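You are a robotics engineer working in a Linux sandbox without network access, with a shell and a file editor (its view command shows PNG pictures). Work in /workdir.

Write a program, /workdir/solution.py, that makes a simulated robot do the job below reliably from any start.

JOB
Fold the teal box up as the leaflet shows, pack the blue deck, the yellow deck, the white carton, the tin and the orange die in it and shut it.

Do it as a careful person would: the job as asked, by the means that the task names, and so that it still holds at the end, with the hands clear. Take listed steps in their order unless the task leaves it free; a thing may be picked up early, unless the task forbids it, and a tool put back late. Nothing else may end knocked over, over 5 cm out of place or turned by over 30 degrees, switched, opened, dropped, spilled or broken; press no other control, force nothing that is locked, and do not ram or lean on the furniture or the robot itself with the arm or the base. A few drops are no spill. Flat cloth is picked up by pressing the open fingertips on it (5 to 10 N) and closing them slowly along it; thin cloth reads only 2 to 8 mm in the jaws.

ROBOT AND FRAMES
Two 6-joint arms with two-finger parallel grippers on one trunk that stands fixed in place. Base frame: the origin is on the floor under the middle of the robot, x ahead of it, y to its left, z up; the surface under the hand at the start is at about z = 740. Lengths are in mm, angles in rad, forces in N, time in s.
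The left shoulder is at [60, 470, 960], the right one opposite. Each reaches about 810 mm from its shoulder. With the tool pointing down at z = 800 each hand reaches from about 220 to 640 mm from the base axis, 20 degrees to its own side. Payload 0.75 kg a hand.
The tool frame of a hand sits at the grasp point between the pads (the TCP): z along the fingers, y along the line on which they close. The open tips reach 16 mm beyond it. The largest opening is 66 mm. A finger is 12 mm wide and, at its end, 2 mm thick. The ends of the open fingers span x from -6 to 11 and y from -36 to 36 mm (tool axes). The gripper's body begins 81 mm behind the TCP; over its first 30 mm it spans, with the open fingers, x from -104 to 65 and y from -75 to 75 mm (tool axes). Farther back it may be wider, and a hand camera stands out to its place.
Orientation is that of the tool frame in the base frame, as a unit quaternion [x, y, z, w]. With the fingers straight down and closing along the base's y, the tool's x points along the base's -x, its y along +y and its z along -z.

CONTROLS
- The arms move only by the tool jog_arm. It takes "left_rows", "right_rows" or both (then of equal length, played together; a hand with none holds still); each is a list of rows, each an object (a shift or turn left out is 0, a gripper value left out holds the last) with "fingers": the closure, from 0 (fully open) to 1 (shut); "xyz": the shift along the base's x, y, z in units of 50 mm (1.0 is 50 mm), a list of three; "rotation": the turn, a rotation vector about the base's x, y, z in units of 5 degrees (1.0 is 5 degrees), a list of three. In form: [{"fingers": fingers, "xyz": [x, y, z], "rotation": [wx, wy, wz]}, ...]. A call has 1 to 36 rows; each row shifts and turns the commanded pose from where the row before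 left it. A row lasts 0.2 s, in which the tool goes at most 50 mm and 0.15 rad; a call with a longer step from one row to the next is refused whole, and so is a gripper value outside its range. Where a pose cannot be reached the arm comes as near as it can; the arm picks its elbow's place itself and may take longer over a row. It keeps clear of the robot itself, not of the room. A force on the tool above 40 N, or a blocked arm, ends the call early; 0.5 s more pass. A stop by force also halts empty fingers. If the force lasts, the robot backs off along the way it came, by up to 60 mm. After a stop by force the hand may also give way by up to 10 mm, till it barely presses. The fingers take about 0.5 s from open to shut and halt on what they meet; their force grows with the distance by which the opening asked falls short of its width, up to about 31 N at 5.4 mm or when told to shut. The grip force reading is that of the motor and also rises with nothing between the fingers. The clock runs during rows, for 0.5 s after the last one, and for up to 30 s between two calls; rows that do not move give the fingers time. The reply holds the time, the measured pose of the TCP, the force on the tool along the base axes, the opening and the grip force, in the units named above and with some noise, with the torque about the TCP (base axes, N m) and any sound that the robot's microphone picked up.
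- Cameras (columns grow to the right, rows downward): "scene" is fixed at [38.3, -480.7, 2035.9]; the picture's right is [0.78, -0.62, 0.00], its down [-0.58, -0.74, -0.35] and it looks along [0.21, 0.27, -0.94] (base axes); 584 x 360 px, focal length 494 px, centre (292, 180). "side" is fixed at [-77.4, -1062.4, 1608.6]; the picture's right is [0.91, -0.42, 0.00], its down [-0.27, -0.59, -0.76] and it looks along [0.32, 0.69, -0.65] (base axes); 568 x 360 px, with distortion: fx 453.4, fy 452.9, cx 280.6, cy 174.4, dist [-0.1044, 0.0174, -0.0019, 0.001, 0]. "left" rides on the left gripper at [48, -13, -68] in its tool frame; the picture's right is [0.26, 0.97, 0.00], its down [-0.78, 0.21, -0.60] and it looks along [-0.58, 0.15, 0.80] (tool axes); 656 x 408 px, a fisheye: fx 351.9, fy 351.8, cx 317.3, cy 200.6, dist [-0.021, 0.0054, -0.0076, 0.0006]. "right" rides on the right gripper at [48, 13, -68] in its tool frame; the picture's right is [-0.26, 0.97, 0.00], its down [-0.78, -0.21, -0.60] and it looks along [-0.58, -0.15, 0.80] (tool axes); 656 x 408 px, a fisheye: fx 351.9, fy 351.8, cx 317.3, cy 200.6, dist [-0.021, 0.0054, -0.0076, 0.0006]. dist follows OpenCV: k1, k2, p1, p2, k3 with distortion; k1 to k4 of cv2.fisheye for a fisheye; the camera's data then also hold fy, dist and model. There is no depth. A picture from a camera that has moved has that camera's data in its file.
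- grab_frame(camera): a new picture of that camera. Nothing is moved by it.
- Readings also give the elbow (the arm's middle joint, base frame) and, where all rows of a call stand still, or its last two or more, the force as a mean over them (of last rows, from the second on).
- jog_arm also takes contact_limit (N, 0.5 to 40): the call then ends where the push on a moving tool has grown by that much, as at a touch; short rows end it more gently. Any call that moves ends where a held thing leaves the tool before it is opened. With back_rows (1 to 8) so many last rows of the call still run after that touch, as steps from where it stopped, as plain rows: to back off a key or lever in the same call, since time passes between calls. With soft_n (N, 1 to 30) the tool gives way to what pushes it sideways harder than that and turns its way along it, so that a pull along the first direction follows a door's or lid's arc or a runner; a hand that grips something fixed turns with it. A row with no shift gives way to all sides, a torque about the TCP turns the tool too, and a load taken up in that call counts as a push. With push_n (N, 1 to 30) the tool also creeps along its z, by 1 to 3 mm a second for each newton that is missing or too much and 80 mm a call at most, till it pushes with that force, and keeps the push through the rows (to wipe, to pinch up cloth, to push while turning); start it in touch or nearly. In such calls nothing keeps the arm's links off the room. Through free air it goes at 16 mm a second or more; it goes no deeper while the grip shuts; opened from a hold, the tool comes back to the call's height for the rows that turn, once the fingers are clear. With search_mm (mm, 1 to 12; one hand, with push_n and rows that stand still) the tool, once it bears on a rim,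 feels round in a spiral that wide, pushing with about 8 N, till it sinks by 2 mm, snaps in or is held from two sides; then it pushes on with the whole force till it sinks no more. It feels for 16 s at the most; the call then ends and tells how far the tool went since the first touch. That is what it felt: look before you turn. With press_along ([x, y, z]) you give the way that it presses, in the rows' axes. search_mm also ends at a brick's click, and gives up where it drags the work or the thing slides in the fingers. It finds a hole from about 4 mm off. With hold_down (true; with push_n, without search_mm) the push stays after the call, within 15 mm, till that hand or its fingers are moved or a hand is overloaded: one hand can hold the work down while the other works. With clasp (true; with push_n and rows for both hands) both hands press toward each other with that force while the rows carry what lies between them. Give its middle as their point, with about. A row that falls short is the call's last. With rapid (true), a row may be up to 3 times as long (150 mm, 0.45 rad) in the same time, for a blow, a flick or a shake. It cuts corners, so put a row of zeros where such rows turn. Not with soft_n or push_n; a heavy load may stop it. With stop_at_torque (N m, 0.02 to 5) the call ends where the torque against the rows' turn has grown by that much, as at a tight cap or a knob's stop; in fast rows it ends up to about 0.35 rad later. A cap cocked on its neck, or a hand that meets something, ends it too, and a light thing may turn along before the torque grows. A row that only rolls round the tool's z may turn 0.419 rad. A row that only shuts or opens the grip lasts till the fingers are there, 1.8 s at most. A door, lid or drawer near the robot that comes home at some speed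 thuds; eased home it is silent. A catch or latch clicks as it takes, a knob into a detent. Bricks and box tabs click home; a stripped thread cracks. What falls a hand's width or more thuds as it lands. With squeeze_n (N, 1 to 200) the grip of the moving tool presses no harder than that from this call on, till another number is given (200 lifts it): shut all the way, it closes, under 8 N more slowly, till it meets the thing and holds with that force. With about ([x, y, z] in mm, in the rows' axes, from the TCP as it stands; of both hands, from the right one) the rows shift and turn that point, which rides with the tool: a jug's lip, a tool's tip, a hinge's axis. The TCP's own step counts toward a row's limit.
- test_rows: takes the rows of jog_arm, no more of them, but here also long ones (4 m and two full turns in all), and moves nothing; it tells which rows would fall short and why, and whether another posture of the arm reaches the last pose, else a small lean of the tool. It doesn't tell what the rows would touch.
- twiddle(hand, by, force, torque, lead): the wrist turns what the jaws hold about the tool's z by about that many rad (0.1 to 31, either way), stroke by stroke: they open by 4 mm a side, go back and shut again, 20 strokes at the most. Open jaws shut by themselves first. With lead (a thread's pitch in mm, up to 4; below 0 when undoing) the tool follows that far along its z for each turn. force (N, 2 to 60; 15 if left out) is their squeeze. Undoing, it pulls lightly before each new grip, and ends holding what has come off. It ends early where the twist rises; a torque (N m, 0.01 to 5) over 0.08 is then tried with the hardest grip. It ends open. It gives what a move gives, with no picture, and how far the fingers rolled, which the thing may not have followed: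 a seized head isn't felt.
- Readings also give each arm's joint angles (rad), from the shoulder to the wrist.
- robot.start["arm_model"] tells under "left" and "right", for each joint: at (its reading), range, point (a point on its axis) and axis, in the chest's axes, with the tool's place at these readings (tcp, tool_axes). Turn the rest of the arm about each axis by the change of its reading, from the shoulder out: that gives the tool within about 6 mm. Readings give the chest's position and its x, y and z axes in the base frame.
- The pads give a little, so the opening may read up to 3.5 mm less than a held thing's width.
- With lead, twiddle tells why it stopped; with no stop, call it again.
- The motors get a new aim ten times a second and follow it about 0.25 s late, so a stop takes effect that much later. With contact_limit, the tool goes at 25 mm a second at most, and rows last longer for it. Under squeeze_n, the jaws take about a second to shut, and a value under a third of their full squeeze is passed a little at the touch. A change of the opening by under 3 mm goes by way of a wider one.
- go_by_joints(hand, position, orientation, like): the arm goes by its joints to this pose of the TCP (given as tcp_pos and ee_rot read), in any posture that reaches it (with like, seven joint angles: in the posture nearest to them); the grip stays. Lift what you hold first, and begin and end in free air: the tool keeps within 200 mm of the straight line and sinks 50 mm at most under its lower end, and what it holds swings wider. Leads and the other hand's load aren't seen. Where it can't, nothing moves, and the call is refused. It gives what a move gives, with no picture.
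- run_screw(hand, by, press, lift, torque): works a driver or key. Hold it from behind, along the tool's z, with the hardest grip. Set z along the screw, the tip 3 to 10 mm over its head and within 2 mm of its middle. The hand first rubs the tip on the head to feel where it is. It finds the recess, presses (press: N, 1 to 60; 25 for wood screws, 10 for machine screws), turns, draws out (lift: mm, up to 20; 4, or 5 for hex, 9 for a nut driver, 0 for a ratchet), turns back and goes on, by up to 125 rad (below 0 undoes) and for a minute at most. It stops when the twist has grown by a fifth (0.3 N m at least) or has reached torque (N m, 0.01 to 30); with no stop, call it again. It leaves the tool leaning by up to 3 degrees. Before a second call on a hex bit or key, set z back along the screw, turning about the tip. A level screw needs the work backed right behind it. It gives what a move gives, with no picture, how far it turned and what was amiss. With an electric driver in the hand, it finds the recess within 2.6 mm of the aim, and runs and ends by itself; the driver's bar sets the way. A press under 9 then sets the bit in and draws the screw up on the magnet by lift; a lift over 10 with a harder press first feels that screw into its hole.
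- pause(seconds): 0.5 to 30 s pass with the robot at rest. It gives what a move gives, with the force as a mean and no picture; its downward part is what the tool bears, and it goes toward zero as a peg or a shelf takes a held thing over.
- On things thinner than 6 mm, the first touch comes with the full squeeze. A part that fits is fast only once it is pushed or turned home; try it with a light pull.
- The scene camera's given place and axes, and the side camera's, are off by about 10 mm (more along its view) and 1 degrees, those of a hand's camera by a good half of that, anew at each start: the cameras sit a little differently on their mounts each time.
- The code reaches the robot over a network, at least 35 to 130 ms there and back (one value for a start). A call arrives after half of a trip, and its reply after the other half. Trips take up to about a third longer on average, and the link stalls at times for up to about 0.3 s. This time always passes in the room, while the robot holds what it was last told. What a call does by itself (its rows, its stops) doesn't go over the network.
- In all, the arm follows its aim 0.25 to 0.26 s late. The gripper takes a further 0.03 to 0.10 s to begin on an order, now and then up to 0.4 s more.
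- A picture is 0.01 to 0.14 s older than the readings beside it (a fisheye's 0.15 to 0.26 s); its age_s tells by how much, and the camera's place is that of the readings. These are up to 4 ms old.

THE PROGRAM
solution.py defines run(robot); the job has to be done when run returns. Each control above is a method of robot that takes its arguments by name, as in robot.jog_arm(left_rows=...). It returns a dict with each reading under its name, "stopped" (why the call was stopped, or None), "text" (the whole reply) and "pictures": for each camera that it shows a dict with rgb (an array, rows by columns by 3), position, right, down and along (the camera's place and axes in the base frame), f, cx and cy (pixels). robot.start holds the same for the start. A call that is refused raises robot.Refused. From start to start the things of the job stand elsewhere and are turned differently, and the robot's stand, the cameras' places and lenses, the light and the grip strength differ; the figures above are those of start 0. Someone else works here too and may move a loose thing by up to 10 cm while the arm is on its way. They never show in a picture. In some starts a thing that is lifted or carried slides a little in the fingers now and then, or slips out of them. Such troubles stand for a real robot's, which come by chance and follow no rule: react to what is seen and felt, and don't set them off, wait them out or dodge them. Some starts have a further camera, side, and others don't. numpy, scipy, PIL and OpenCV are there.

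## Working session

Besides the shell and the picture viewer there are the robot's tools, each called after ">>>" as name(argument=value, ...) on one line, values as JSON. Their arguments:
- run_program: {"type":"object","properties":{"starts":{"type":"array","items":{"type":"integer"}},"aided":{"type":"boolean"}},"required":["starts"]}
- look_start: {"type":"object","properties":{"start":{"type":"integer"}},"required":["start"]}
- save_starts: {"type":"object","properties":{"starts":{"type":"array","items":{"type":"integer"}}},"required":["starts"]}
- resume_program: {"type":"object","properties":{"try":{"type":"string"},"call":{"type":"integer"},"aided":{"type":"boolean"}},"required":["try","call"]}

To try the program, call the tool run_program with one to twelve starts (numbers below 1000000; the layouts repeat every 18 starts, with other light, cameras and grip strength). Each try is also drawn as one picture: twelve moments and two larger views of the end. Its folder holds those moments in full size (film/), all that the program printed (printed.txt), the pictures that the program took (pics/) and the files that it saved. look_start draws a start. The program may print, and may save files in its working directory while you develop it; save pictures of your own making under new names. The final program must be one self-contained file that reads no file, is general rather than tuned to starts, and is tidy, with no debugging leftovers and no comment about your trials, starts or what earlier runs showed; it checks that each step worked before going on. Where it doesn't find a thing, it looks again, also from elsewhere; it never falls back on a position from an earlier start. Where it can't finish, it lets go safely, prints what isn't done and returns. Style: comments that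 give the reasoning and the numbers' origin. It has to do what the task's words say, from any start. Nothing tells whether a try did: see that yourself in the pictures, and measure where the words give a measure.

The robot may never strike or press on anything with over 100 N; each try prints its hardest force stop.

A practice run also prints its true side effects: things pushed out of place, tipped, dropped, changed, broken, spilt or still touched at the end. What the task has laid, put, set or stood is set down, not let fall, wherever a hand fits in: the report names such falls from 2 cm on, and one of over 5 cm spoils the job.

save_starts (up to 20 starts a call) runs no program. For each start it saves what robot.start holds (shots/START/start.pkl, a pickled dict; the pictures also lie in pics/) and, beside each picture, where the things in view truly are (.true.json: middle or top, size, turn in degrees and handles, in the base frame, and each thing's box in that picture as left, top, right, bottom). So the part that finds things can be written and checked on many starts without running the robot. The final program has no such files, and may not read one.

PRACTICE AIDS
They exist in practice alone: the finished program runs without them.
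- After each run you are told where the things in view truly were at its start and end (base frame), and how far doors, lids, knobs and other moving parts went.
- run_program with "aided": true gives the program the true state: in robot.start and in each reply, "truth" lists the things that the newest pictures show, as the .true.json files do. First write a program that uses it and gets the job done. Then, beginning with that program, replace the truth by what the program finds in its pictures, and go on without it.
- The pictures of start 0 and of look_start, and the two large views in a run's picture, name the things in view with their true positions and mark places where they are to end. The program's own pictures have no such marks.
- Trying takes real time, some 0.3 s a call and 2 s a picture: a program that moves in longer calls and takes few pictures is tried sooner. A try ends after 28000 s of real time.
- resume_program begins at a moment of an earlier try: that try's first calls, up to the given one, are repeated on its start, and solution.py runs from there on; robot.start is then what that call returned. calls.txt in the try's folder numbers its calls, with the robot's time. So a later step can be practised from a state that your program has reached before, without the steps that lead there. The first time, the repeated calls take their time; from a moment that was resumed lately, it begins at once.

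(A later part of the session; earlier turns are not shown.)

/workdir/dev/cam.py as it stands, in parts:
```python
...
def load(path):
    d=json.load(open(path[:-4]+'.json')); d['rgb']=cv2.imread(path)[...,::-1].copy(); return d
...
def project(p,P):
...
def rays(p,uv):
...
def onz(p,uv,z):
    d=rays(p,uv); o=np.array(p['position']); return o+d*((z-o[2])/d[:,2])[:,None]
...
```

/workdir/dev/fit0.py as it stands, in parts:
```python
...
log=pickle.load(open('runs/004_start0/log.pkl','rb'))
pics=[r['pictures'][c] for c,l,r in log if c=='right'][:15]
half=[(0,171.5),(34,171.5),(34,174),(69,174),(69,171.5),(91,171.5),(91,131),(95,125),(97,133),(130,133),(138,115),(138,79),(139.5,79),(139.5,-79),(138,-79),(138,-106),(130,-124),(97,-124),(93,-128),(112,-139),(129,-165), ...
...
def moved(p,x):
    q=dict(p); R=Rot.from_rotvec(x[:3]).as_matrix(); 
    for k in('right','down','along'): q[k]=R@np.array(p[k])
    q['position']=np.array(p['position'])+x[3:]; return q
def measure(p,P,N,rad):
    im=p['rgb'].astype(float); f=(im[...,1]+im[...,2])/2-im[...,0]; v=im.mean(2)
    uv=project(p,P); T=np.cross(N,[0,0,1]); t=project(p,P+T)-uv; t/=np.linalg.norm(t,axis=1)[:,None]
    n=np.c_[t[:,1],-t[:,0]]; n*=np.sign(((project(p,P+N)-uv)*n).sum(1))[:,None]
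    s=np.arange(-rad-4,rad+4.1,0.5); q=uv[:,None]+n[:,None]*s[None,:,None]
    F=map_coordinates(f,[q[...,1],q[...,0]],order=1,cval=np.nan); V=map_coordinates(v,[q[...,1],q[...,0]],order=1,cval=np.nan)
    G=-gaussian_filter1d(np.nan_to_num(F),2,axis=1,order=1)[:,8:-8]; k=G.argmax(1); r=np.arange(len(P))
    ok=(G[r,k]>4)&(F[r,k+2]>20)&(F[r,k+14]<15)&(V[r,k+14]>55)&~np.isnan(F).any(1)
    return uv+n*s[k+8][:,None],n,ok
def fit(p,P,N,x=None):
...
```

```bash
cd /workdir; cat > dev/fit1.py <<'EOF'
import sys; sys.path.insert(0,'dev')
from cam import *
from scipy.spatial.transform import Rotation as Rot
from scipy.optimize import least_squares
from scipy.ndimage import map_coordinates, gaussian_filter1d
from fit0 import moved, measure
np.set_printoptions(suppress=True,linewidth=170,precision=2)
# precise true poses from the hinge data
def truepose(s):
    th={}
    for c in ['scene','side','left','right']:
        for t in json.load(open(f'shots/{s}/pics/000_{c}.true.json'))['things']: th[t['name']]=t
    return th
segs=[((0,171),(34,171)),((36,174),(68,174)),((70,171),(89.7,171)),((89.7,171),(93,131.5)),((99.3,132.6),(126,132.6)),((126,132.6),(137.7,113.3)),((137.7,113.3),(137.7,79)),((139.5,79),(139.5,-79)),((137.7,-79),(137.7,-105.7)),((137.7,-105.7),(127.5,-125.3)),((127.5,-125.3),(99.3,-125.3)),((128.3,-166.7),(128.3,-256.7)),((128.3,-256.7),(94,-269)),((87.7,-277.6),(76,-311.7)),((76,-311.7),(0,-311.7))]
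def samples(segs,O,phi,step=4):
    P=[];N=[];I=[];TT=[]
    for i,(a,b) in enumerate(segs):
        a,b=np.array(a,float),np.array(b,float); L=np.linalg.norm(b-a); d=(b-a)/L
        for t in np.arange(2.5,L-2,step):
            for s in (1,-1):
                P.append([(a+d*t)[0]*s,(a+d*t)[1],0]); N.append([-d[1]*s,d[0],0]); I.append(i); TT.append(t/L)
    R=Rot.from_euler('z',phi,degrees=True)
    return R.apply(P)+O,R.apply(N),np.array(I),np.array(TT)
def fit(p,P,N,x=None,rads=(30,20,12,6,4,3)):
    x=np.zeros(6) if x is None else x
    for rad in rads:
        m,n,ok=measure(moved(p,x),P,N,rad)
        f=lambda x:np.r_[((project(moved(p,x),P[ok])-m[ok])*n[ok]).sum(1),x[:3]/0.1,x[3:]/20]
        r=least_squares(f,x,loss='cauchy',f_scale=max(.7,rad/5),x_scale=[.01]*3+[1]*3); x=r.x
    return x,ok,np.median(np.abs(f(x))),np.linalg.inv(r.jac.T@r.jac)*0.25,m,n
if __name__=='__main__':
    out={}; acc=[]
    for s,O,phi in ((0,[360.2,-231.4,742.5],0.05),(2,[418.8,-180.2,742.5],-3.1),(7,[459,-159,742.5],6.8)):
        st,log=pickle.load(open(f'runs/005_start{s}/log.pkl','rb')); P,N,I,TT=samples(segs,np.array(O),phi); out[s]=[]
        for l in log:
            if not l['pics']: continue
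            p=l['pics']['right']; x,ok,e,C,m,n=fit(p,P,N)
            q=moved(p,x); R=Rot.from_quat(l['r']['right_ee_rot']).as_matrix()
            lev=np.array(l['r']['right_tcp_pos'])-p['position']
            print(s,np.degrees(R.T@x[:3]),np.degrees(x[:3]),x[3:]+np.cross(x[:3],lev),ok.sum(),round(e,2),np.sqrt(np.diag(C))[3:])
            out[s].append((l['r'],x,C,ok.sum(),p))
            if ok.sum()>80 and e<0.6:
                w=onz(q,m[ok],742.5); acc+=list(zip(I[ok],TT[ok],((w-P[ok])*N[ok]).sum(1)))
    pickle.dump(out,open('/tmp/fits.pkl','wb')); acc=np.array(acc)
    for i,sg in enumerate(segs):
        a=acc[acc[:,0]==i]; print(sg,len(a),np.median(a[a[:,1]<.5,2]).round(2),np.median(a[a[:,1]>=.5,2]).round(2))
EOF
python3 dev/fit1.py
```

```text
0 [ 0.63  0.72 -1.89] [-0.7   0.86  1.81] [-2.86 14.16 21.44] 97 0.36 [3.22 1.09 2.66]
0 [ 0.92 -2.18 -3.68] [-3.03 -0.88  3.02] [8.14 5.04 5.25] 140 0.2 [0.72 0.41 0.3 ]
0 [ 3.29 -1.96 -2.27] [-3.5  -0.77  2.64] [0.04 8.43 1.83] 98 0.1 [2.34 0.84 1.77]
0 [ 1.95  0.25 -0.72] [-1.89 -0.33  0.85] [8.54 6.93 4.67] 139 0.21 [0.7  0.86 0.55]
0 [ 2.52 -0.48 -1.23] [-1.92 -0.74  1.96] [3.83 6.3  4.64] 141 0.34 [0.98 0.75 0.8 ]
0 [ 2.85 -0.43 -3.17] [-3.09  0.04  2.97] [ 3.09 10.98  8.08] 135 0.35 [0.77 0.45 0.21]
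0 [ 0.32 -0.72 -3.53] [-1.28 -0.66  3.32] [-0.2   2.85  3.04] 50 0.01 [5.86 6.79 2.53]
0 [ 0.6   0.31 -4.02] [-0.52 -0.76  3.97] [  1.47 -10.03   3.74] 96 0.01 [1.5  3.51 0.84]
0 [ 2.   -2.27 -1.94] [-1.52 -0.75  3.17] [8.63 8.53 7.92] 145 0.1 [0.56 0.31 0.19]
0 [ 2.66 -0.6  -3.54] [-2.59 -1.    3.5 ] [-9.13 -4.25  8.27] 65 0.03 [1.86 3.56 0.7 ]
0 [ 0.83  1.14 -1.89] [-0.95  0.04  2.16] [3.54 3.63 5.62] 106 0.09 [1.58 1.29 0.91]
0 [ 0.59 -2.56 -3.69] [-1.37 -1.99  3.83] [-0.74 -0.33  9.25] 128 0.07 [0.6  0.39 0.26]
0 [ 0.99  1.12 -2.01] [-0.57 -0.01  2.44] [ 6.86 -0.2   2.28] 106 0.07 [0.88 1.34 0.59]
0 [ 0.98  1.08 -3.89] [-2.42  0.41  3.34] [-4.85 10.52  8.44] 87 0.04 [0.55 0.43 0.4 ]
0 [-0.23 -0.03 -3.76] [-0.7   0.36  3.68] [ 2.8  -0.32  5.77] 77 0.02 [1.73 5.49 0.26]
0 [ 3.37  0.11 -3.19] [-2.63 -0.98  3.7 ] [-0.2   7.77  8.6 ] 103 0.11 [0.81 0.39 0.19]
0 [ 0.87  1.21 -3.33] [-1.41 -1.04  3.2 ] [-9.26 -4.24  9.34] 86 0.02 [2.02 2.28 0.81]
0 [ 1.93 -1.32 -4.17] [-1.62 -0.76  4.44] [ 1.19  7.43 10.04] 114 0.08 [0.55 0.28 0.21]
0 [ 2.39  0.51 -0.78] [-2.22 -0.29  1.26] [5.61 3.92 3.87] 116 0.28 [0.74 0.85 0.52]
0 [ 0.49 -3.22 -2.65] [-2.   -0.81  3.6 ] [ 4.93 12.42  7.81] 157 0.16 [0.61 0.34 0.57]
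0 [ 2.   -1.12 -1.86] [-2.22 -1.12  1.6 ] [6.64 4.48 7.81] 110 0.01 [0.87 0.4  0.22]
0 [ 2.27 -1.47 -2.27] [-1.03 -1.21  3.15] [-2.02 12.24 12.7 ] 76 0.09 [1.68 1.77 2.15]
2 [0.15 0.45 3.39] [ 0.93 -0.6  -3.24] [-2.4   8.68  6.41] 98 0.09 [0.45 0.72 0.44]
2 [ 0.92 -0.04  3.69] [ 0.26 -0.62 -3.75] [ 3.17  2.26 -0.67] 135 0.07 [0.76 1.25 0.75]
2 [-0.47 -0.44  1.74] [ 0.62 -1.06 -1.39] [-2.21  8.77  3.39] 146 0.01 [0.57 0.5  0.24]
2 [-0.17 -0.4   2.82] [-0.44 -0.66 -2.74] [5.25 6.78 6.17] 75 0.01 [0.44 0.99 1.3 ]
2 [ 0.33 -0.07  3.47] [ 0.24 -0.42 -3.45] [-0.92  4.78  4.06] 104 0.01 [0.37 0.65 0.67]
2 [-0.18 -0.78  2.91] [-0.73 -1.46 -2.54] [-1.54  5.89  2.09] 113 0.01 [0.97 0.78 0.22]
2 [-1.78  0.87  2.32] [ 0.87  1.69 -2.39] [  1.05 -11.47   1.08] 71 0.03 [0.64 3.37 1.45]
2 [0.95 0.24 3.69] [-0.87  1.19 -3.52] [-6.13  6.64  3.38] 117 0.19 [0.45 0.41 0.29]
2 [ 0.92 -0.77  3.02] [-0.91 -0.35 -3.1 ] [-3.09  2.38 -0.68] 147 0.1 [0.5  0.51 0.76]
2 [0.28 0.52 2.9 ] [ 0.47  0.65 -2.85] [-0.45  5.96  1.85] 97 0.03 [0.78 0.94 0.37]
2 [0.85 0.4  4.25] [-0.98 -0.9  -4.15] [-1.29 11.19  3.69] 95 0.05 [0.98 0.55 0.47]
2 [ 0.27 -0.5   1.92] [-0.69 -0.6  -1.78] [2.57 6.09 3.99] 63 0.01 [1.25 1.   2.32]
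2 [0.58 0.91 5.08] [-0.16 -1.11 -5.08] [0.88 6.43 0.72] 124 0.04 [0.66 0.76 0.33]
2 [1.13 0.24 4.7 ] [ 0.21 -1.58 -4.57] [ 4.82  6.88 -1.09] 178 0.01 [0.16 0.35 0.29]
2 [-0.79 -0.3   1.98] [ 1.04  0.06 -1.89] [ 1.51 -3.99  0.53] 82 0.04 [0.73 4.37 0.23]
2 [ 1.65 -0.89  2.76] [-2.58 -0.56 -2.04] [-0.02  9.67  3.53] 75 0.09 [1.04 1.42 0.43]
2 [0.36 0.07 2.96] [-0.42 -0.25 -2.94] [-0.6   5.29  4.36] 95 0.03 [1.28 1.02 0.92]
2 [ 1.38 -0.06  3.91] [-2.52  0.73 -3.21] [1.46 3.12 0.97] 112 0.37 [1.63 0.98 0.28]
2 [0.42 0.8  4.1 ] [-0.05  1.31 -3.99] [-1.93  7.93  4.01] 85 0.04 [2.7  1.88 1.34]
2 [ 1.04 -0.67  3.28] [-0.64 -0.73 -3.37] [-2.92  5.69  2.03] 135 0.41 [0.63 0.51 0.24]
2 [ 0.32 -0.76  2.84] [-0.83 -1.48 -2.42] [-0.22  5.17  5.44] 80 0.01 [2.91 2.18 0.38]
2 [0.15 0.13 2.82] [ 0.43 -0.56 -2.74] [-3.37  7.21  2.73] 125 0.02 [1.13 0.54 0.43]
7 [ 3.18  1.61 -7.02] [-3.64 -1.83  6.74] [  1.57   2.89 -10.76] 130 0.12 [0.45 0.96 0.81]
7 [ 1.9  -2.52 -6.93] [-3.08  1.11  6.88] [ 6.66 -3.27  0.5 ] 103 0.0 [0.38 0.36 1.07]
7 [ 3.36  3.01 -5.96] [-4.35  0.34  6.06] [ 3.44  3.15 -4.76] 109 0.43 [0.78 1.05 0.3 ]
7 [ 1.54  2.65 -8.49] [-4.18 -0.79  7.96] [ 6.55 -3.84 -7.89] 103 0.03 [0.97 4.06 1.45]
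7 [ 3.93  0.38 -5.15] [-2.72  1.04  5.8 ] [ 6.19 -0.75 -2.17] 158 0.39 [0.43 0.37 0.49]
7 [ 3.42 -1.59 -7.77] [-4.67 -1.36  7.13] [  1.62  -2.44 -12.04] 165 0.42 [0.32 0.38 0.25]
7 [ 3.14  1.26 -7.61] [-2.   -0.86  8.04] [-0.   -0.38 -8.96] 98 0.02 [0.31 1.62 0.41]
7 [ 2.45 -2.45 -6.17] [-3.15  0.79  6.29] [ 7.49 -4.15 -1.85] 146 0.01 [0.16 0.58 0.45]
7 [ 4.45 -0.69 -4.46] [-2.35  1.52  5.68] [ 1.18 -1.42 -1.35] 124 0.01 [0.85 0.74 0.26]
7 [ 3.29 -1.06 -8.04] [-4.25 -0.15  7.65] [ 4.99 -2.99 -9.9 ] 82 0.15 [0.17 0.41 0.25]
7 [ 3.09 -1.82 -6.26] [-3.26  0.93  6.37] [ 8.05 -2.7  -0.98] 174 0.05 [0.2 0.4 0.7]
7 [ 3.35  0.4  -7.94] [-4.06  0.91  7.56] [-0.49 -1.77 -4.85] 91 0.01 [0.82 0.87 0.66]
7 [ 3.07  2.5  -6.72] [-4.87 -0.06  6.1 ] [ 4.33  3.56 -5.5 ] 153 0.04 [0.79 0.52 0.43]
7 [ 3.4   2.24 -6.8 ] [-2.3  -0.89  7.53] [ -0.68   1.75 -10.72] 167 0.04 [0.24 0.28 0.32]
7 [ 2.46  0.58 -7.87] [-4.81  0.96  6.65] [ 5.38  0.86 -3.68] 93 0.02 [0.37 0.84 0.62]
7 [ 3.8  -0.66 -6.61] [-4.03  0.32  6.5 ] [ 3.78 -2.17 -2.63] 123 0.12 [1.07 0.81 0.37]
7 [ 1.53  3.97 -6.62] [-2.59 -0.01  7.43] [ 4.33 -3.51 -7.91] 126 0.09 [0.68 1.63 0.64]
7 [ 3.46  1.68 -7.24] [-3.44 -0.58  7.42] [  3.05   1.72 -11.09] 203 0.05 [0.11 0.33 0.33]
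7 [ 2.39  3.51 -6.44] [-3.01 -0.21  7.09] [  1.37  -0.01 -10.47] 103 0.15 [1.32 0.82 0.5 ]
7 [ 3.55  0.79 -6.28] [-2.24  1.89  6.64] [ 6.84 -0.32 -0.43] 91 0.33 [0.3  0.77 1.42]
7 [ 4.51  0.71 -5.95] [-2.39  0.99  7.04] [ 0.67 -1.11 -5.5 ] 137 0.07 [0.42 0.44 0.55]
7 [ 4.35 -0.53 -5.02] [-2.77  0.27  6.06] [ 2.95 -7.94 -7.58] 165 0.49 [0.22 0.3  0.22]
((0, 171), (34, 171)) 256 0.01 0.03
((36, 174), (68, 174)) 155 0.02 0.01
((70, 171), (89.7, 171)) 95 -0.03 -0.03
((89.7, 171), (93, 131.5)) 274 0.26 0.06
((99.3, 132.6), (126, 132.6)) 195 0.36 0.06
((126, 132.6), (137.7, 113.3)) 151 0.64 0.02
((137.7, 113.3), (137.7, 79)) 287 -0.4 -0.41
((139.5, 79), (139.5, -79)) 1849 -0.01 0.01
((137.7, -79), (137.7, -105.7)) 278 0.05 0.29
((137.7, -105.7), (127.5, -125.3)) 270 0.34 0.6
((127.5, -125.3), (99.3, -125.3)) 361 0.01 0.02
((128.3, -166.7), (128.3, -256.7)) 1130 -0.37 -0.02
((128.3, -256.7), (94, -269)) 401 -0.07 0.01
((87.7, -277.6), (76, -311.7)) 411 0.02 0.05
((76, -311.7), (0, -311.7)) 823 0.0 -0.01
```

```bash
cd /workdir; python3 - <<'EOF'
s=open('dev/fit0.py').read()
s=s.replace("""    return uv+n*s[k+8][:,None],n,ok""","""    kk=np.clip(k,1,G.shape[1]-2); a,b,c=G[r,kk-1],G[r,kk],G[r,kk+1]; ok&=(kk==k)
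    sub=np.clip(0.5*(a-c)/np.minimum(a-2*b+c,-1e-6),-.5,.5)*0.5
    return uv+n*(s[k+8]+sub)[:,None],n,ok""")
open('dev/fit0.py','w').write(s)
s=open('dev/fit1.py').read()
s=s.replace("rads=(30,20,12,6,4,3)","rads=(40,30,20,12,8,6,4,3,3)").replace("            print(s,np.deg","            if 0: print(s,np.deg").replace("out[s].append((l['r'],x,C,ok.sum(),p))","out[s].append((l['r'],x,C,ok.sum(),p,e,P[ok],m[ok],n[ok],[id(a) for a in log].index(id(l))))")
open('dev/fit1.py','w').write(s)
EOF
python3 dev/fit1.py; cat > dev/an2.py <<'EOF'
import sys; sys.path.insert(0,'dev')
from cam import *; from kin import *
from fit0 import moved
from scipy.optimize import least_squares
np.set_printoptions(suppress=True,linewidth=170,precision=2)
out=pickle.load(open('/tmp/fits.pkl','rb'))
for s in (0,2,7):
    st,log=pickle.load(open(f'runs/005_start{s}/log.pkl','rb')); k=Kin(st,'right'); D=[]
    print(s,[round(o[5],2) for o in out[s]])
    for r,x,C,n,p,e,P,m,nn,i in out[s]:
        if e>0.45 or n<80: continue
        q=k.ik(np.array(r['right_tcp_pos']),Rot.from_quat(r['right_ee_rot']).as_matrix(),q6(r,'right'))
        pp,R,J=k.fk(q,True)
        # direction at the end of the move
        c0,c1=log[i-1]['cmd']['right'],log[i]['cmd']['right']
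        tw=np.r_[c1[0]-c0[0],(c1[1]*c0[1].inv()).as_rotvec()]; dq=np.linalg.solve(J,tw)
        gt=(J[2]-np.cross(J[3:].T,130*R[:,2])[:,2])/1000
        D.append((q,np.tanh(dq/0.05),gt,p,x,C,pp,R,J))
    def pred(z,d,mode):
        q,sg,gt,p,x,C,pp,R,J=d
        dq=z[:6]+(z[12:18]*sg if 'b' in mode else 0)+(z[18:24]*gt if 'g' in mode else 0)+(z[24:30]*np.tanh(gt/0.01) if 't' in mode else 0)+(z[30:36]*(q-k.q0) if 's' in mode else 0)
        p1,R1=k.fk(q+dq); Rd=R1@Rot.from_rotvec(z[9:12]).as_matrix()@R.T
        pos=p1+R1@(R.T@(np.array(p['position'])-pp)+z[6:9]*1000)
        return np.r_[Rot.from_matrix(Rd).as_rotvec(),pos-p['position']]
    for mode in ('','g','b','t','s','gb','gbt','gbts'):
        def res(z):
            o=[]
            for d in D:
                C=d[5]+np.diag([.002**2]*3+[.5**2]*3)
                o.append(np.linalg.solve(np.linalg.cholesky(C),pred(z,d,mode)-d[4]))
            return np.r_[np.concatenate(o),z[:6]/.05,z[6:9]/.004,z[9:12]/.007,z[12:18]/.02,z[18:24]/.2,z[24:36]/.02]
        r=least_squares(res,np.zeros(36),loss='soft_l1',x_scale=0.01,max_nfev=15); z=r.x
        E=np.array([pred(z,d,mode)-d[4] for d in D]); E[:,3:]+=np.cross(E[:,:3],[d[6]-d[3]['position'] for d in D]); E[:,:3]*=57.3
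        print(s,mode,len(D),round(r.cost),'mad',np.median(np.abs(E),0)*1.5)
        if mode in('','gb','gbts'): print('      off',z[:6]*57.3,'mount',z[6:9]*1000,z[9:12]*57.3,'\n      back',z[12:18]*57.3,'g',z[18:24]*57.3,'t',z[24:30]*57.3,'s',z[30:36]*57.3)
EOF
python3 dev/an2.py
```

```text
((0, 171), (34, 171)) 249 -0.05 0.0
((36, 174), (68, 174)) 151 0.05 -0.03
((70, 171), (89.7, 171)) 95 -0.12 -0.11
((89.7, 171), (93, 131.5)) 266 0.27 0.12
((99.3, 132.6), (126, 132.6)) 190 0.18 0.12
((126, 132.6), (137.7, 113.3)) 151 0.67 -0.05
((137.7, 113.3), (137.7, 79)) 286 -0.39 -0.41
((139.5, 79), (139.5, -79)) 1842 -0.09 0.07
((137.7, -79), (137.7, -105.7)) 277 0.12 0.27
((137.7, -105.7), (127.5, -125.3)) 263 0.31 0.57
((127.5, -125.3), (99.3, -125.3)) 347 0.01 0.02
((128.3, -166.7), (128.3, -256.7)) 1123 -0.29 -0.09
((128.3, -256.7), (94, -269)) 400 -0.34 0.09
((87.7, -277.6), (76, -311.7)) 412 0.08 0.23
((76, -311.7), (0, -311.7)) 821 0.02 0.03
0 [np.float64(0.12), np.float64(0.18), np.float64(0.18), np.float64(0.19), np.float64(0.24), np.float64(0.25), np.float64(0.07), np.float64(0.11), np.float64(0.2), np.float64(0.11), np.float64(0.21), np.float64(0.13), np.float64(0.19), np.float64(0.13), np.float64(0.08), np.float64(0.21), np.float64(0.13), np.float64(0.2), np.float64(0.24), np.float64(0.23), np.float64(0.16), np.float64(0.16)]
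0  18 370 mad [0.72 0.63 0.75 3.2  7.67 3.17]
      off [ 0.94  1.13 -0.84 -2.26  0.62 -0.86] mount [ -0.21   1.91 -11.26] [-0.04 -0.47 -0.03] 
      back [0. 0. 0. 0. 0. 0.] g [0. 0. 0. 0. 0. 0.] t [0. 0. 0. 0. 0. 0.] s [0. 0. 0. 0. 0. 0.]
0 g 18 359 mad [0.48 0.7  0.88 3.54 7.24 3.25]
0 b 18 268 mad [0.25 0.84 0.29 5.89 5.4  3.77]
0 t 18 360 mad [0.43 0.67 0.83 3.31 7.6  3.46]
0 s 18 250 mad [0.88 0.64 0.47 3.64 2.6  3.21]
0 gb 18 264 mad [0.27 0.74 0.3  6.13 5.34 2.73]
      off [ 1.03 -0.06 -1.22 -2.77  1.29 -0.56] mount [ 0.88  4.   -8.13] [ 0.   -0.2  -0.04] 
      back [-0.46 -0.37 -0.3  -0.45 -0.54 -0.77] g [-0.   -2.39  0.32  0.36  0.1   0.  ] t [0. 0. 0. 0. 0. 0.] s [0. 0. 0. 0. 0. 0.]
0 gbt 18 260 mad [0.36 0.78 0.29 5.4  4.91 2.6 ]
0 gbts 18 217 mad [0.41 0.57 0.72 3.41 2.27 3.04]
      off [ 0.17 -1.08  1.65 -2.59  0.33 -0.8 ] mount [  3.23   2.72 -14.12] [ 0.03 -0.35 -0.04] 
      back [-0.17 -0.25 -0.17 -0.39 -0.37 -0.34] g [-0.   -9.35 12.17 -0.53  4.02  0.01] t [ 0.    0.22 -0.32  0.12 -0.12  0.03] s [-3.01 -3.97 -1.39 -0.24 -0.43 -0.77]
2 [np.float64(0.19), np.float64(0.18), np.float64(0.11), np.float64(0.1), np.float64(0.09), np.float64(0.1), np.float64(0.09), np.float64(0.22), np.float64(0.19), np.float64(0.12), np.float64(0.16), np.float64(0.13), np.float64(0.13), np.float64(0.1), np.float64(0.12), np.float64(0.13), np.float64(0.12), np.float64(0.29), np.float64(0.18), np.float64(0.27), np.float64(0.08), np.float64(0.1)]
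2  18 232 mad [0.32 0.46 0.64 2.55 1.74 1.65]
      off [ 0.66  0.32 -0.1  -0.24 -0.19  4.28] mount [-0.74  3.25 -4.1 ] [0.57 0.17 0.03] 
      back [0. 0. 0. 0. 0. 0.] g [0. 0. 0. 0. 0. 0.] t [0. 0. 0. 0. 0. 0.] s [0. 0. 0. 0. 0. 0.]
2 g 18 226 mad [0.31 0.42 0.7  2.39 2.57 1.5 ]
2 b 18 193 mad [0.36 0.46 0.64 3.38 1.46 2.02]
2 t 18 231 mad [0.35 0.39 0.68 2.42 1.85 1.71]
2 s 18 207 mad [0.3  0.46 0.53 2.92 1.83 1.51]
2 gb 18 188 mad [0.41 0.39 0.66 3.22 1.88 1.42]
      off [ 0.7   0.44 -1.93 -0.28 -0.    4.38] mount [-0.46  2.55 -3.58] [0.58 0.19 0.03] 
      back [-0.26 -0.03 -0.05 -0.42 -0.08 -0.62] g [ 0.    0.25 -6.67  7.62 -2.3  -0.  ] t [0. 0. 0. 0. 0. 0.] s [0. 0. 0. 0. 0. 0.]
2 gbt 18 186 mad [0.34 0.33 0.68 3.39 1.8  1.44]
2 gbts 18 164 mad [0.22 0.32 0.61 2.36 1.56 1.18]
      off [ 0.36 -2.77 -0.78 -0.47  0.31  4.11] mount [ 1.03  1.07 -4.4 ] [0.4  0.25 0.04] 
      back [-0.18 -0.02 -0.05 -0.51  0.01 -0.46] g [  0.   -10.67   1.14 -30.34  -6.26  -0.  ] t [-0.    0.33  0.12  0.37  0.13 -0.  ] s [-1.27 -2.64  0.59  0.7   0.17 -0.67]
7 [np.float64(0.14), np.float64(0.09), np.float64(0.23), np.float64(0.14), np.float64(0.24), np.float64(0.21), np.float64(0.08), np.float64(0.1), np.float64(0.12), np.float64(0.21), np.float64(0.17), np.float64(0.14), np.float64(0.17), np.float64(0.19), np.float64(0.13), np.float64(0.12), np.float64(0.08), np.float64(0.19), np.float64(0.2), np.float64(0.24), np.float64(0.2), np.float64(0.38)]
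7  22 210 mad [0.3  0.29 0.33 1.8  2.59 1.17]
      off [ 1.13  1.61 -1.46 -3.23  1.64 -3.88] mount [-3.47 -0.56  0.53] [ 0.54  0.5  -0.04] 
      back [0. 0. 0. 0. 0. 0.] g [0. 0. 0. 0. 0. 0.] t [0. 0. 0. 0. 0. 0.] s [0. 0. 0. 0. 0. 0.]
7 g 22 201 mad [0.32 0.27 0.31 1.5  2.74 1.95]
7 b 22 185 mad [0.28 0.34 0.22 1.71 2.05 2.39]
7 t 22 205 mad [0.26 0.33 0.28 1.68 2.53 1.22]
7 s 22 175 mad [0.36 0.23 0.34 1.82 2.48 1.88]
7 gb 22 183 mad [0.3  0.26 0.26 1.98 2.06 2.56]
      off [ 1.16  1.68 -2.08 -3.3   1.62 -3.84] mount [-3.54 -0.34 -0.04] [ 0.44  0.35 -0.05] 
      back [-0.09 -0.22 -0.08 -0.11 -0.14 -0.18] g [ 0.   -0.1  -2.81 -5.9   4.7   0.08] t [0. 0. 0. 0. 0. 0.] s [0. 0. 0. 0. 0. 0.]
7 gbt 22 181 mad [0.29 0.27 0.3  1.95 1.99 2.57]
7 gbts 22 159 mad [0.24 0.23 0.28 2.03 2.5  1.98]
      off [ 0.79  0.51 -1.01 -3.19  2.34 -4.02] mount [-2.59 -1.17  0.42] [ 0.48  0.23 -0.05] 
      back [-0.02 -0.2  -0.08 -0.09 -0.1  -0.09] g [-0.   -3.39  2.57 11.68  2.05  0.09] t [-0.   -0.08  0.15 -0.27 -0.33  0.09] s [-1.3  -1.01  0.   -0.45  0.8  -0.49]
```

```bash
cd /workdir; cat > dev/fing.py <<'EOF'
import sys; sys.path.insert(0,'dev')
from cam import *
from scipy.optimize import least_squares
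from scipy.ndimage import map_coordinates, gaussian_filter1d
np.set_printoptions(suppress=True,linewidth=170,precision=2)
# polyline per finger: outer edge point, top corner, lower corner, inner edge point (pixels, start 0)
init={'right':[[(170,180),(201,155),(213,180),(204,220)],[(455,108),(414,101),(416,121),(433,160)]],
      'left':[[(125,81),(165,75),(165,102),(146,135)],[(462,157),(425,135),(411,165),(418,205)]]}
def edges(v,poly,sg,rad):
    out=[]
    for a,b in zip(poly[:-1],poly[1:]):
        L=np.linalg.norm(b-a); d=(b-a)/L; n=np.array([d[1],-d[0]])*sg
        P=a+d*np.arange(4,L-3,1.5)[:,None]; s=np.arange(-rad,rad+.1,.5); q=P[:,None]+n*s[None,:,None]
        F=map_coordinates(v,[q[...,1],q[...,0]],order=1); G=gaussian_filter1d(F,2,axis=1,order=1); k=G.argmax(1)
        out.append((P+n*s[k][:,None],G.max(1)))
    return out
res={}
for h in init:
  res[h]=[]
  for s in range(18):
    st=pickle.load(open(f'shots/{s}/start.pkl','rb')); p=st['pictures'][h]; v=np.minimum(p['rgb'].max(2),110).astype(float)
    g=cv2.GaussianBlur(v,(0,0),1); gx=cv2.Sobel(g,cv2.CV_64F,1,0); gy=cv2.Sobel(g,cv2.CV_64F,0,1)
    cs=[]
    for poly,sg in zip(init[h],(1,-1)):
        poly=np.array(poly,float); sc=np.zeros((101,101))
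        for a,b in zip(poly[:-1],poly[1:]):
            L=np.linalg.norm(b-a); d=(b-a)/L; n=np.array([d[1],-d[0]])*sg
            for t in np.arange(2,L-1,2):
                x,y=np.round(a+d*t).astype(int); sc+=(gx*n[0]+gy*n[1])[y-50:y+51,x-50:x+51]
        iy,ix=np.unravel_index(sc.argmax(),sc.shape); poly=poly+[ix-50,iy-50]
        for rad in (6,3):
            ls=[cv2.fitLine(e.astype(np.float32),cv2.DIST_HUBER,0,.01,.01).ravel() for e,w in edges(v,poly,sg,rad)]
            X=lambda a,b:a[2:]+a[:2]*np.linalg.solve(np.c_[a[:2],-b[:2]],b[2:]-a[2:])[0]
            c1,c2=X(ls[0],ls[1]),X(ls[1],ls[2])
            poly=np.array([c1+ls[0][:2]*np.sign(ls[0][:2]@(poly[0]-poly[1]))*42,c1,c2,c2+ls[2][:2]*np.sign(ls[2][:2]@(poly[3]-poly[2]))*42])
        cs.append(poly)
    res[h].append(cs)
  a=np.array(res[h]); print(h,'\n',np.median(a,0).reshape(8,2).T,'\n',a.mean(0).reshape(8,2).T,'\n',a.std(0).reshape(8,2).T)
  sy=1 if h=='right' else -1
  q=dict(p,position=[47.7,12.7*sy,-67.7],right=[-.256*sy,.9667,0],down=[-.776,-.2055*sy,-.597],along=[-.577,-.153*sy,.802])
  m=a.mean(0).reshape(8,2); d=rays(q,m); o=np.array(q['position'])
  print('on z=16\n',onz(q,m,16).T); print('on y=33\n',(o+d*((np.repeat([-33,33],4)-o[1])/d[:,1])[:,None]).T)
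pickle.dump(res,open('/tmp/fing.pkl','wb'))
EOF
python3 dev/fing.py
```

```text
right 
 [[167.41 200.59 214.27 206.98 473.27 431.84 434.85 454.77]
 [186.52 162.26 190.72 232.02 116.86 108.87 139.73 177.52]] 
 [[169.19 200.97 214.91 207.43 473.85 432.61 435.64 454.43]
 [191.29 164.51 192.77 234.09 117.55 109.75 142.86 180.4 ]] 
 [[ 8.84  6.73  6.5   7.01 12.34 12.26 11.75 12.17]
 [12.48 10.57 10.55 10.61 13.88 12.32 12.47 12.66]]
on z=16
 [[  2.73   8.52  -1.8  -16.6    3.91   8.49  -1.64 -15.75]
 [-46.77 -32.23 -32.28 -42.18  45.39  33.61  33.48  38.5 ]
 [ 16.    16.    16.    16.    16.    16.    16.    16.  ]]
on y=33
 [[ 13.14   7.84  -2.59  -5.85  20.51   9.64  -0.49  -2.23]
 [-33.   -33.   -33.   -33.    33.    33.    33.    33.  ]
 [ -3.38  17.44  17.34   2.   -15.72  13.54  14.06  -1.84]]
left 
 [[161.77 203.04 199.78 179.78 464.49 429.18 414.28 421.18]
 [111.8  104.9  138.51 174.91 181.44 159.04 186.27 227.81]] 
 [[152.5  193.74 189.64 169.67 465.8  430.02 416.49 423.88]
 [109.87 102.36 137.19 174.1  179.86 157.91 185.58 226.91]] 
 [[16.51 16.61 17.47 18.43 12.5  12.23 11.67 12.37]
 [15.06 14.1  14.07 14.5  13.54 12.54 12.03 12.1 ]]
on z=16
 [[  5.8   10.16  -0.44 -14.27   6.58  10.21   0.35 -13.97]
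 [-48.04 -36.13 -36.35 -41.98  44.76  30.23  30.21  39.6 ]
 [ 16.    16.    16.    16.    16.    16.    16.    16.  ]]
on y=33
 [[ 23.63  15.17   6.39   4.74  15.     7.79  -2.74  -6.18]
 [-33.   -33.   -33.   -33.    33.    33.    33.    33.  ]
 [-19.62   4.82   4.13  -9.68  -1.13  21.39  21.45   5.44]]
```

```bash
mkdir -p /workdir/src && cd /workdir && python3 - <<'EOF'
import pickle
log=pickle.load(open('runs/004_start0/log.pkl','rb'))
for c,l,r in log[15:]: print(c,l['right_opening'],l['right_grasp_force'])
EOF
cat > src/a_base.py <<'EOF'
import numpy as np
import cv2
from scipy.ndimage import gaussian_filter1d, map_coordinates
from scipy.optimize import least_squares
from scipy.spatial.transform import Rotation

HANDS = ("left", "right")
TABLE = 740.0
EX, EY, EZ = np.eye(3)


class Failed(Exception):
    """A step could not be brought to its end."""


# ---------------------------------------------------------------- geometry

def vec(*a):
    return np.array(a, float)


def unit(v):
    v = np.asarray(v, float)
    return v / np.linalg.norm(v)


def exp_rot(w):
    return cv2.Rodrigues(np.asarray(w, float))[0]


def log_rot(R):
    return Rotation.from_matrix(R).as_rotvec()


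def turn(axis, degrees):
    return exp_rot(unit(axis) * np.radians(degrees))


def sind(a):
    return np.sin(np.radians(a))


def cosd(a):
    return np.cos(np.radians(a))


def wrap(a, period=360.0):
    return (a + period / 2) % period - period / 2


def tool(z, y):
    """Tool axes with the fingers along z and the closing line as near to y as can be."""
    z = unit(z)
    y = unit(np.asarray(y, float) - z * (z @ y))
    return np.column_stack([np.cross(y, z), y, z])


# ---------------------------------------------------------------- cameras

class View:
    """One picture with its lens and its place (rows of R: right, down, along)."""

    def __init__(self, name, pic):
        self.name = name
        self.rgb = pic["rgb"]
        self.pos = np.array(pic["position"], float)
        self.R = Rotation.from_matrix([pic["right"], pic["down"], pic["along"]]).as_matrix()
        self.f = vec(pic["f"], pic.get("fy", pic["f"]))
        self.c = vec(pic["cx"], pic["cy"])
        self.dist = np.array(pic.get("dist", np.zeros(5)), float)
        self.fisheye = pic.get("model") == "fisheye"
        self.opening = None

    def pixels(self, c):
        """Pixels of points given in the camera's own axes."""
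        k = self.dist
        if self.fisheye:
            r = np.hypot(c[:, 0], c[:, 1]) + 1e-9
            t = np.minimum(np.arctan2(r, c[:, 2]), 1.5)
            t2 = t * t
            m = c[:, :2] * (t * (1 + t2 * (k[0] + t2 * (k[1] + t2 * (k[2] + t2 * k[3])))) / r)[:, None]
        else:
            x, y = (c[:, :2] / np.maximum(c[:, 2:], 1.0)).T
            r2 = np.minimum(x * x + y * y, 1.5)
            s = 1 + r2 * (k[0] + r2 * (k[1] + r2 * k[4]))
            m = np.column_stack([x * s + 2 * k[2] * x * y + k[3] * (r2 + 2 * x * x),
                                 y * s + 2 * k[3] * x * y + k[2] * (r2 + 2 * y * y)])
        return m * self.f + self.c

    def project(self, points, shift=None):
        """Pixels of world points; shift = (rotation vector, offset) moves the camera."""
        d = np.atleast_2d(points) - self.pos
        if shift is not None:
            d = (d - shift[3:]) @ exp_rot(shift[:3])
        return self.pixels(d @ self.R.T)

    def move(self, shift):
        self.R = self.R @ exp_rot(shift[:3]).T
        self.pos = self.pos + shift[3:]

    def rays(self, uv):
        K = np.array([[self.f[0], 0, self.c[0]], [0, self.f[1], self.c[1]], [0, 0, 1]])
        undo = cv2.fisheye.undistortPoints if self.fisheye else cv2.undistortPoints
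        m = undo(np.asarray(uv, float).reshape(-1, 1, 2), K, self.dist)[:, 0]
        return np.column_stack([m, np.ones(len(m))]) @ self.R

    def on_plane(self, uv, z):
        d = self.rays(uv)
        return self.pos + d * ((z - self.pos[2]) / d[:, 2])[:, None]


def sample(image, uv):
    return map_coordinates(image, [uv[..., 1], uv[..., 0]], order=1, cval=np.nan)


def peak(score, steps):
    """Place (between the steps) and height of the highest score in each row."""
    rows = np.arange(len(score))
    k = score.argmax(1)
    j = np.clip(k, 1, score.shape[1] - 2)
    a, b, c = score[rows, j - 1], score[rows, j], score[rows, j + 1]
    sub = np.clip(0.5 * (a - c) / np.minimum(a - 2 * b + c, -1e-6), -0.5, 0.5)
    return steps[j] + sub * (steps[1] - steps[0]), np.where(j == k, b, 0.0), j
EOF
cat > src/b_arm.py <<'EOF'


# ---------------------------------------------------------------- arms

TIP = vec(4.0, 0.0, 16.0)     # middle of the fingers' end edges in the tool frame
OPEN = 66.0
# Per joint: the lag that friction leaves behind the command (rad), the droop for each
# metre of the wrist's lever (rad), and the stiffness (N m per rad).
PLAY = vec(5.5, 11.3, 9.0, 3.5, 3.0, 7.0) * 1e-3
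DROOP = vec(0.0, -0.045, -0.05, 0.0, 0.0, 0.0)
STIFF = vec(60.0, 80.0, 80.0, 30.0, 30.0, 15.0)


class Pose:
    """Where the fingertips are to go: place, axes, opening, push (N) and mm a row."""

    def __init__(self, p, R, opening=None, push=(0, 0, 0), step=30.0):
        self.p, self.R, self.opening = np.array(p, float), R, opening
        self.push, self.step = np.array(push, float), step


class Arm:
    """One arm. Poses are those of the fingertips, and true ones as far as pictures tell."""

    def __init__(self, name, start):
        model = start["arm_model"][name]
        self.name = name
        self.joints = [i for i, (low, high) in enumerate(model["range"]) if high > low]
        chest = np.array(start["chest position"], float)
        self.zero = np.array(model["at"])[self.joints]
        self.limits = np.array(model["range"])[self.joints]
        self.points = np.array(model["point"])[self.joints] + chest
        self.axes = np.array([unit(model["axis"][i]) for i in self.joints])
        self.R0 = Rotation.from_matrix(np.array(model["tool_axes"]).T).as_matrix()
        self.p0 = np.array(model["tcp"]) + chest + self.R0 @ TIP
        self.shoulder = self.points[1]
        self.offset = np.zeros(6)     # true joint angles less the read ones
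        self.local = np.zeros(6)      # what the last picture added to that
        self.bias = np.zeros(6)       # lag behind the command that the model doesn't explain
        self.slack = np.zeros(6)      # where each joint's command stands within its play
        self.push = np.zeros(3)
        self.opening_asked = OPEN
        self.camera_at = self.camera_axes = None
        self.read(start)
        self.order = self.q - self.droop(self.q)

    def fk(self, q):
        """Place and axes of the fingertips, and the Jacobian (mm and rad for each rad)."""
        R, t = np.eye(3), np.zeros(3)
        axes, points = np.empty((6, 3)), np.empty((6, 3))
        for i in range(6):
            axes[i], points[i] = R @ self.axes[i], R @ self.points[i] + t
            R = R @ exp_rot(self.axes[i] * (q[i] - self.zero[i]))
            t = points[i] - R @ self.points[i]
        p = R @ self.p0 + t
        return p, R @ self.R0, np.vstack([np.cross(axes, p - points).T, axes.T])

    def ik(self, p, R, q):
        """Joint angles near q for a pose, or None where it is out of reach."""
        q = np.array(q, float)
        for _ in range(60):
            p1, R1, J = self.fk(q)
            e = np.r_[p - p1, 200 * log_rot(R @ R1.T)]
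            if np.abs(e).max() < 0.01:
                return q
            J[3:] *= 200
            d = np.linalg.solve(J.T @ J + 9 * np.eye(6), J.T @ e)
            q += d * min(1.0, 0.4 / np.abs(d).max())
        return None

    def droop(self, q):
        p, R, J = self.fk(q)
        return DROOP * (J[2] - np.cross(J[3:].T, 216 * R[:, 2])[:, 2]) / 1000

    def read(self, reply):
        n = self.name
        self.read_R = Rotation.from_quat(reply[n + "_ee_rot"]).as_matrix()
        self.read_tcp = np.array(reply[n + "_tcp_pos"], float)
        q = np.array(reply[n + "_joint angles"])[self.joints]
        fine = self.ik(self.read_tcp + self.read_R @ TIP, self.read_R, q)
        self.q = q if fine is None else fine
        self.opening = reply[n + "_opening"]
        self.force = np.array(reply[n + "_wrist_force"], float)
        self.grip = reply[n + "_grasp_force"]

    @property
    def true_q(self):
        return self.q + self.offset + self.local

    @property
    def p(self):
        return self.fk(self.true_q)[0]

    @property
    def R(self):
        return self.fk(self.true_q)[1]

    def give(self, q, push):
        """How far the command has to lie beyond q for the fingertips to push so."""
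        return self.fk(q)[2][:3].T @ push / 1000 / STIFF

    def plan(self, poses, begin=None):
        """Per row: the joints' command, their slack, the opening and the push."""
        shift = self.offset + self.local
        q = self.true_q if begin is None else self.ik(begin.p, begin.R, self.true_q)
        if q is None:
            raise Failed(f"the {self.name} arm can't reach {begin.p.round()}")
        p, R, _ = self.fk(q)
        slack, opening, push, steps = self.slack, self.opening_asked, self.push, []
        for to in poses:
            w = log_rot(to.R @ R.T)
            wanted = opening if to.opening is None else to.opening
            # The TCP and the wrist sweep farther than the tips in a turn.
            n = int(np.ceil(max(np.linalg.norm(to.p - p) / to.step, 1,
                                np.linalg.norm(w) / min(0.11, 0.02 * to.step))))
            for s in np.arange(1, n + 1) / n:
                q1 = self.ik(p + s * (to.p - p), exp_rot(s * w) @ R, q)
                if q1 is None or not self.within(q1 - shift):
                    raise Failed(f"the {self.name} arm can't reach {to.p.round()}")
                # A joint that reverses first has to cross its play.
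                slack = np.clip(slack + 8 * (q1 - q), -PLAY, PLAY)
                q, f = q1, push + s * (to.push - push)
                order = q - shift - self.droop(q) + self.bias + slack + self.give(q, f)
                steps.append((order, slack, opening + s * (wanted - opening), f))
            p, R, opening, push = to.p, to.R, wanted, to.push
        return steps

    def within(self, q):
        return q[2] > 0.2 and np.all((q > self.limits[:, 0] + 0.05) & (q < self.limits[:, 1] - 0.05))

    def rows(self, steps):
        p, R, _ = self.fk(self.order)
        rows = []
        for order, _, opening, _ in steps:
            p1, R1, _ = self.fk(order)
            rows.append({"xyz": (((p1 - R1 @ TIP) - (p - R @ TIP)) / 50).tolist(),
                         "rotation": (np.degrees(log_rot(R1 @ R.T)) / 5).tolist(),
                         "fingers": float(np.clip(1 - opening / OPEN, 0, 1))})
            p, R = p1, R1
        return rows

    def learn_bias(self, gain=0.8):
        """In free air, what is left of the lag belongs to the bias."""
        lag = self.order - self.q + self.droop(self.true_q) - self.slack - self.give(self.true_q, self.push)
        self.bias += gain * (lag - self.bias)
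EOF
cat > src/c_rig.py <<'EOF'


class Rig:
    """The robot: both arms and the cameras."""

    def __init__(self, robot):
        self.robot = robot
        self.arms = {h: Arm(h, robot.start) for h in HANDS}
        self.cameras = list(robot.start["pictures"])
        self.fixed = {c: np.zeros(6) for c in self.cameras if c not in HANDS}
        self.sounds = []
        for h, arm in self.arms.items():
            view = View(h, robot.start["pictures"][h])
            arm.camera_at = arm.read_R.T @ (view.pos - arm.read_tcp) - TIP
            arm.camera_axes = view.R @ arm.read_R

    def call(self, name, **args):
        reply = getattr(self.robot, name)(**args)
        if "left_tcp_pos" in reply:
            for arm in self.arms.values():
                arm.read(reply)
        return reply

    def play(self, plans, **options):
        """Runs planned rows (hand -> steps). Returns why the robot stopped, if it did."""
        count = max(len(steps) for steps in plans.values())
        plans = {h: steps + steps[-1:] * (count - len(steps)) for h, steps in plans.items()}
        for first in range(0, count, 36):
            part = {h: steps[first:first + 36] for h, steps in plans.items()}
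            reply = self.call("jog_arm", **{h + "_rows": self.arms[h].rows(s) for h, s in part.items()}, **options)
            for h, steps in part.items():
                arm = self.arms[h]
                arm.order, arm.slack, arm.opening_asked, arm.push = steps[-1]
                if reply["stopped"] or "short" in reply["text"]:
                    # The command is then left about where the arm stands.
                    arm.slack, arm.push = np.zeros(6), np.zeros(3)
                    arm.order = arm.q - arm.droop(arm.true_q) + arm.bias
            if reply["stopped"] or "short" in reply["text"]:
                return reply["stopped"] or "fell short"
        return None

    def move(self, hand, poses, begin=None, rest=1, **options):
        steps = self.arms[hand].plan(poses, begin)
        return self.play({hand: steps + steps[-1:] * rest}, **options)

    def go(self, hand, poses, within=None):
        """A move through free air, corrected till the fingertips are so near their aim."""
        arm = self.arms[hand]
        self.move(hand, poses)
        arm.learn_bias()
        end = poses[-1]
        for _ in range(5 if within else 0):
            if np.linalg.norm(arm.p - end.p) < within:
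                break
            self.move(hand, [end])
            arm.learn_bias()

    def look(self, name):
        view = View(name, self.call("grab_frame", camera=name)["pictures"][name])
        if name in HANDS:
            self.place_view(view, self.arms[name])
        else:
            view.move(self.fixed[name])
        return view

    @staticmethod
    def place_view(view, arm):
        p, R, _ = arm.fk(arm.true_q)
        view.pos, view.R = p + R @ arm.camera_at, arm.camera_axes @ R.T
        view.opening, view.q = arm.opening, arm.q.copy()


def finger_edges(opening, side):
    """Outline of a finger's end as its camera sees it (from the tips, tool axes): a point on
    the outer edge, the two corners of the end, a point on the inner edge."""
    y = opening / 2
    return np.array([[8.0, y + 8.5, -13.0], [5.3, y, 0], [-5.2, y, 0], [-8.4, y, -15.0]]) * [1, side, 1]


def calibrate_mount(arm, view):
    """The camera sits some mm off on its mount: its place follows from the fingertips."""
    light = np.minimum(view.rgb.max(2), 110).astype(float)
    starts, ends, signs = [], [], []
    for side in (-1, 1):
        edge = finger_edges(view.opening, side)
        for a, b in zip(edge[:-1], edge[1:]):
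            for s in np.linspace(0.15, 0.85, 10):
                starts.append(a + s * (b - a))
                ends.append(starts[-1] + unit(b - a))
                signs.append(-side)

    def seen(at):
        a, b = (view.pixels((np.array(p) - at) @ arm.camera_axes.T) for p in (starts, ends))
        d = (b - a) / np.linalg.norm(b - a, axis=1)[:, None]
        return a, np.column_stack([d[:, 1], -d[:, 0]]) * np.array(signs)[:, None]

    blurred = cv2.GaussianBlur(light, (0, 0), 2)
    best, top = None, -np.inf
    for shift in np.mgrid[-12:12.1:1, -12:12.1:1, -9:9.1:3].reshape(3, -1).T:
        uv, n = seen(arm.camera_at + shift)
        score = np.nansum(np.minimum(sample(blurred, uv + 3 * n) - sample(blurred, uv - 3 * n), 40))
        if score > top:
            best, top = arm.camera_at + shift, score
    for reach in (7, 4, 3):
        uv, n = seen(best)
        steps = np.arange(-reach, reach + 0.1, 0.5)
        profile = np.nan_to_num(sample(light, uv[:, None] + n[:, None] * steps[:, None]))
        at, height, _ = peak(gaussian_filter1d(profile, 2, axis=1, order=1), steps)
        ok, found = height > 2, uv + n * at[:, None]
        fit = least_squares(lambda x: ((seen(x)[0] - found) * n).sum(1)[ok], best, loss="cauchy")
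        best = fit.x
    arm.camera_at = best
    return ok.sum(), np.median(np.abs(fit.fun)), fit.fun, ok
EOF
cat > dev/t1.py <<'EOF'
import pickle,time
for f in 'a_base b_arm c_rig'.split(): exec(open(f'src/{f}.py').read())
np.set_printoptions(suppress=True,linewidth=170,precision=2)
class Rb: pass
for s in range(0,18,2):
    r=Rb(); r.start=pickle.load(open(f'shots/{s}/start.pkl','rb')); g=Rig(r)
    for h in HANDS:
        v=View(h,r.start['pictures'][h]); g.place_view(v,g.arms[h]); a=g.arms[h].camera_at.copy(); t=time.time()
        n,e,res,ok=calibrate_mount(g.arms[h],v); z=np.full(60,np.nan); z[ok]=res
        print(s,h,n,round(e,2),g.arms[h].camera_at-a,z.reshape(6,10)[:,[1,8]].ravel().round(1),round(time.time()-t,1))
EOF
python3 dev/t1.py
```

```text
right 0.1 24.1
side 0.1 24.1
scene 0.1 24.1
right 33.0 0.1
side 66.0 0.0
scene 66.0 0.0
0 left 60 0.68 [-9.49 10.    4.43] [ 1.  -0.3 -0.3 -0.7  0.7  1.3  1.3 -0.1 -0.3 -0.3  0.9  1.2] 2.0
0 right 59 0.67 [ 0.94  2.81 -8.57] [ 2.   1.1 -0.2 -0.4  0.6  0.5  1.  -1.3 -0.4 -0.3  1.4  2.1] 1.9
2 left 60 0.75 [ 4.18  0.59 -9.69] [ 1.1 -0.6 -0.5 -0.8  1.3  2.   1.7  0.8 -0.2 -0.2  0.7  0.2] 1.8
2 right 60 0.66 [ 1.94  0.64 -2.63] [ 1.6  0.2 -0.2 -0.3  0.7  0.8  1.1 -1.2 -0.3 -0.5  1.   1.8] 1.6
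4 left 60 0.82 [ 2.8   0.6  -1.41] [ 1.8 -1.1 -0.1 -1.   0.9  1.2  1.5  0.2 -0.4 -0.4  0.8  0.8] 1.4
4 right 60 0.63 [-2.61 -0.32 -0.32] [ 1.4 -0.2 -0.3 -0.2  1.1  1.2  1.8 -0.1 -0.5 -0.4  0.7  1.5] 1.4
6 left 60 0.67 [2.95 2.46 0.87] [ 2.  -0.5 -0.2 -0.5  0.6  1.1  1.3 -0.4 -0.5 -0.9  0.9  1.2] 1.2
6 right 60 0.66 [ 3.48 -4.98  3.01] [ 1.5 -0.  -0.5 -0.4  1.2  1.5  1.3 -0.6 -0.5 -0.5  0.9  1.7] 1.0
8 left 60 0.61 [ 2.99 -2.72  6.45] [ 1.1 -1.4 -0.3 -0.7  0.8  2.   1.4  0.3 -0.2 -0.3  0.6  0.1] 0.9
8 right 60 0.61 [ 0.11 -1.59 -4.53] [ 1.9  0.4 -0.1 -0.3  0.6  0.1  1.1 -1.4 -0.3 -0.9  0.9  1.9] 1.2
10 left 60 0.58 [-2.64  0.08 -2.59] [ 1.7  0.1 -0.2 -0.6  1.7  1.8  0.5 -0.4 -0.4 -0.4  1.   0.8] 1.1
10 right 60 0.65 [ 4.35 -2.97  4.62] [ 0.8 -0.9 -0.8 -0.2  1.1  1.4  1.8  0.  -0.  -0.3  0.3  1.5] 1.7
12 left 60 0.62 [0.13 7.07 1.36] [ 1.4 -0.5 -0.3 -0.5  1.2  1.7  1.  -0.3 -0.3 -0.5  1.4  1. ] 1.9
12 right 60 0.57 [ 6.19  1.35 -5.04] [ 1.2 -0.3 -0.5 -0.6  1.1  1.3  1.8 -0.5 -0.4 -0.6  0.4  1.7] 1.9
14 left 57 0.53 [-4.95 -0.84  6.62] [ 1.3 -1.7  0.  -0.5  1.3  nan  0.9 -0.  -0.3 -0.6  1.2  0.8] 1.9
14 right 58 0.67 [1.55 0.76 4.81] [ 0.7 -0.8 -0.7 -0.2  1.2  1.5  nan  1.  -0.  -0.4  0.3  1.6] 1.8
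16 left 40 0.21 [-0.11  9.85 -8.57] [ 0.8 -0.7 -0.2 -0.1 -0.2  0.4  nan -2.   0.6  0.4  nan  nan] 1.7
16 right 60 0.58 [-6.74 -4.66  7.35] [ 1.5  0.1 -0.2 -0.4  0.6  0.6  1.4 -0.9 -0.3 -0.5  1.3  1.7] 1.7
```

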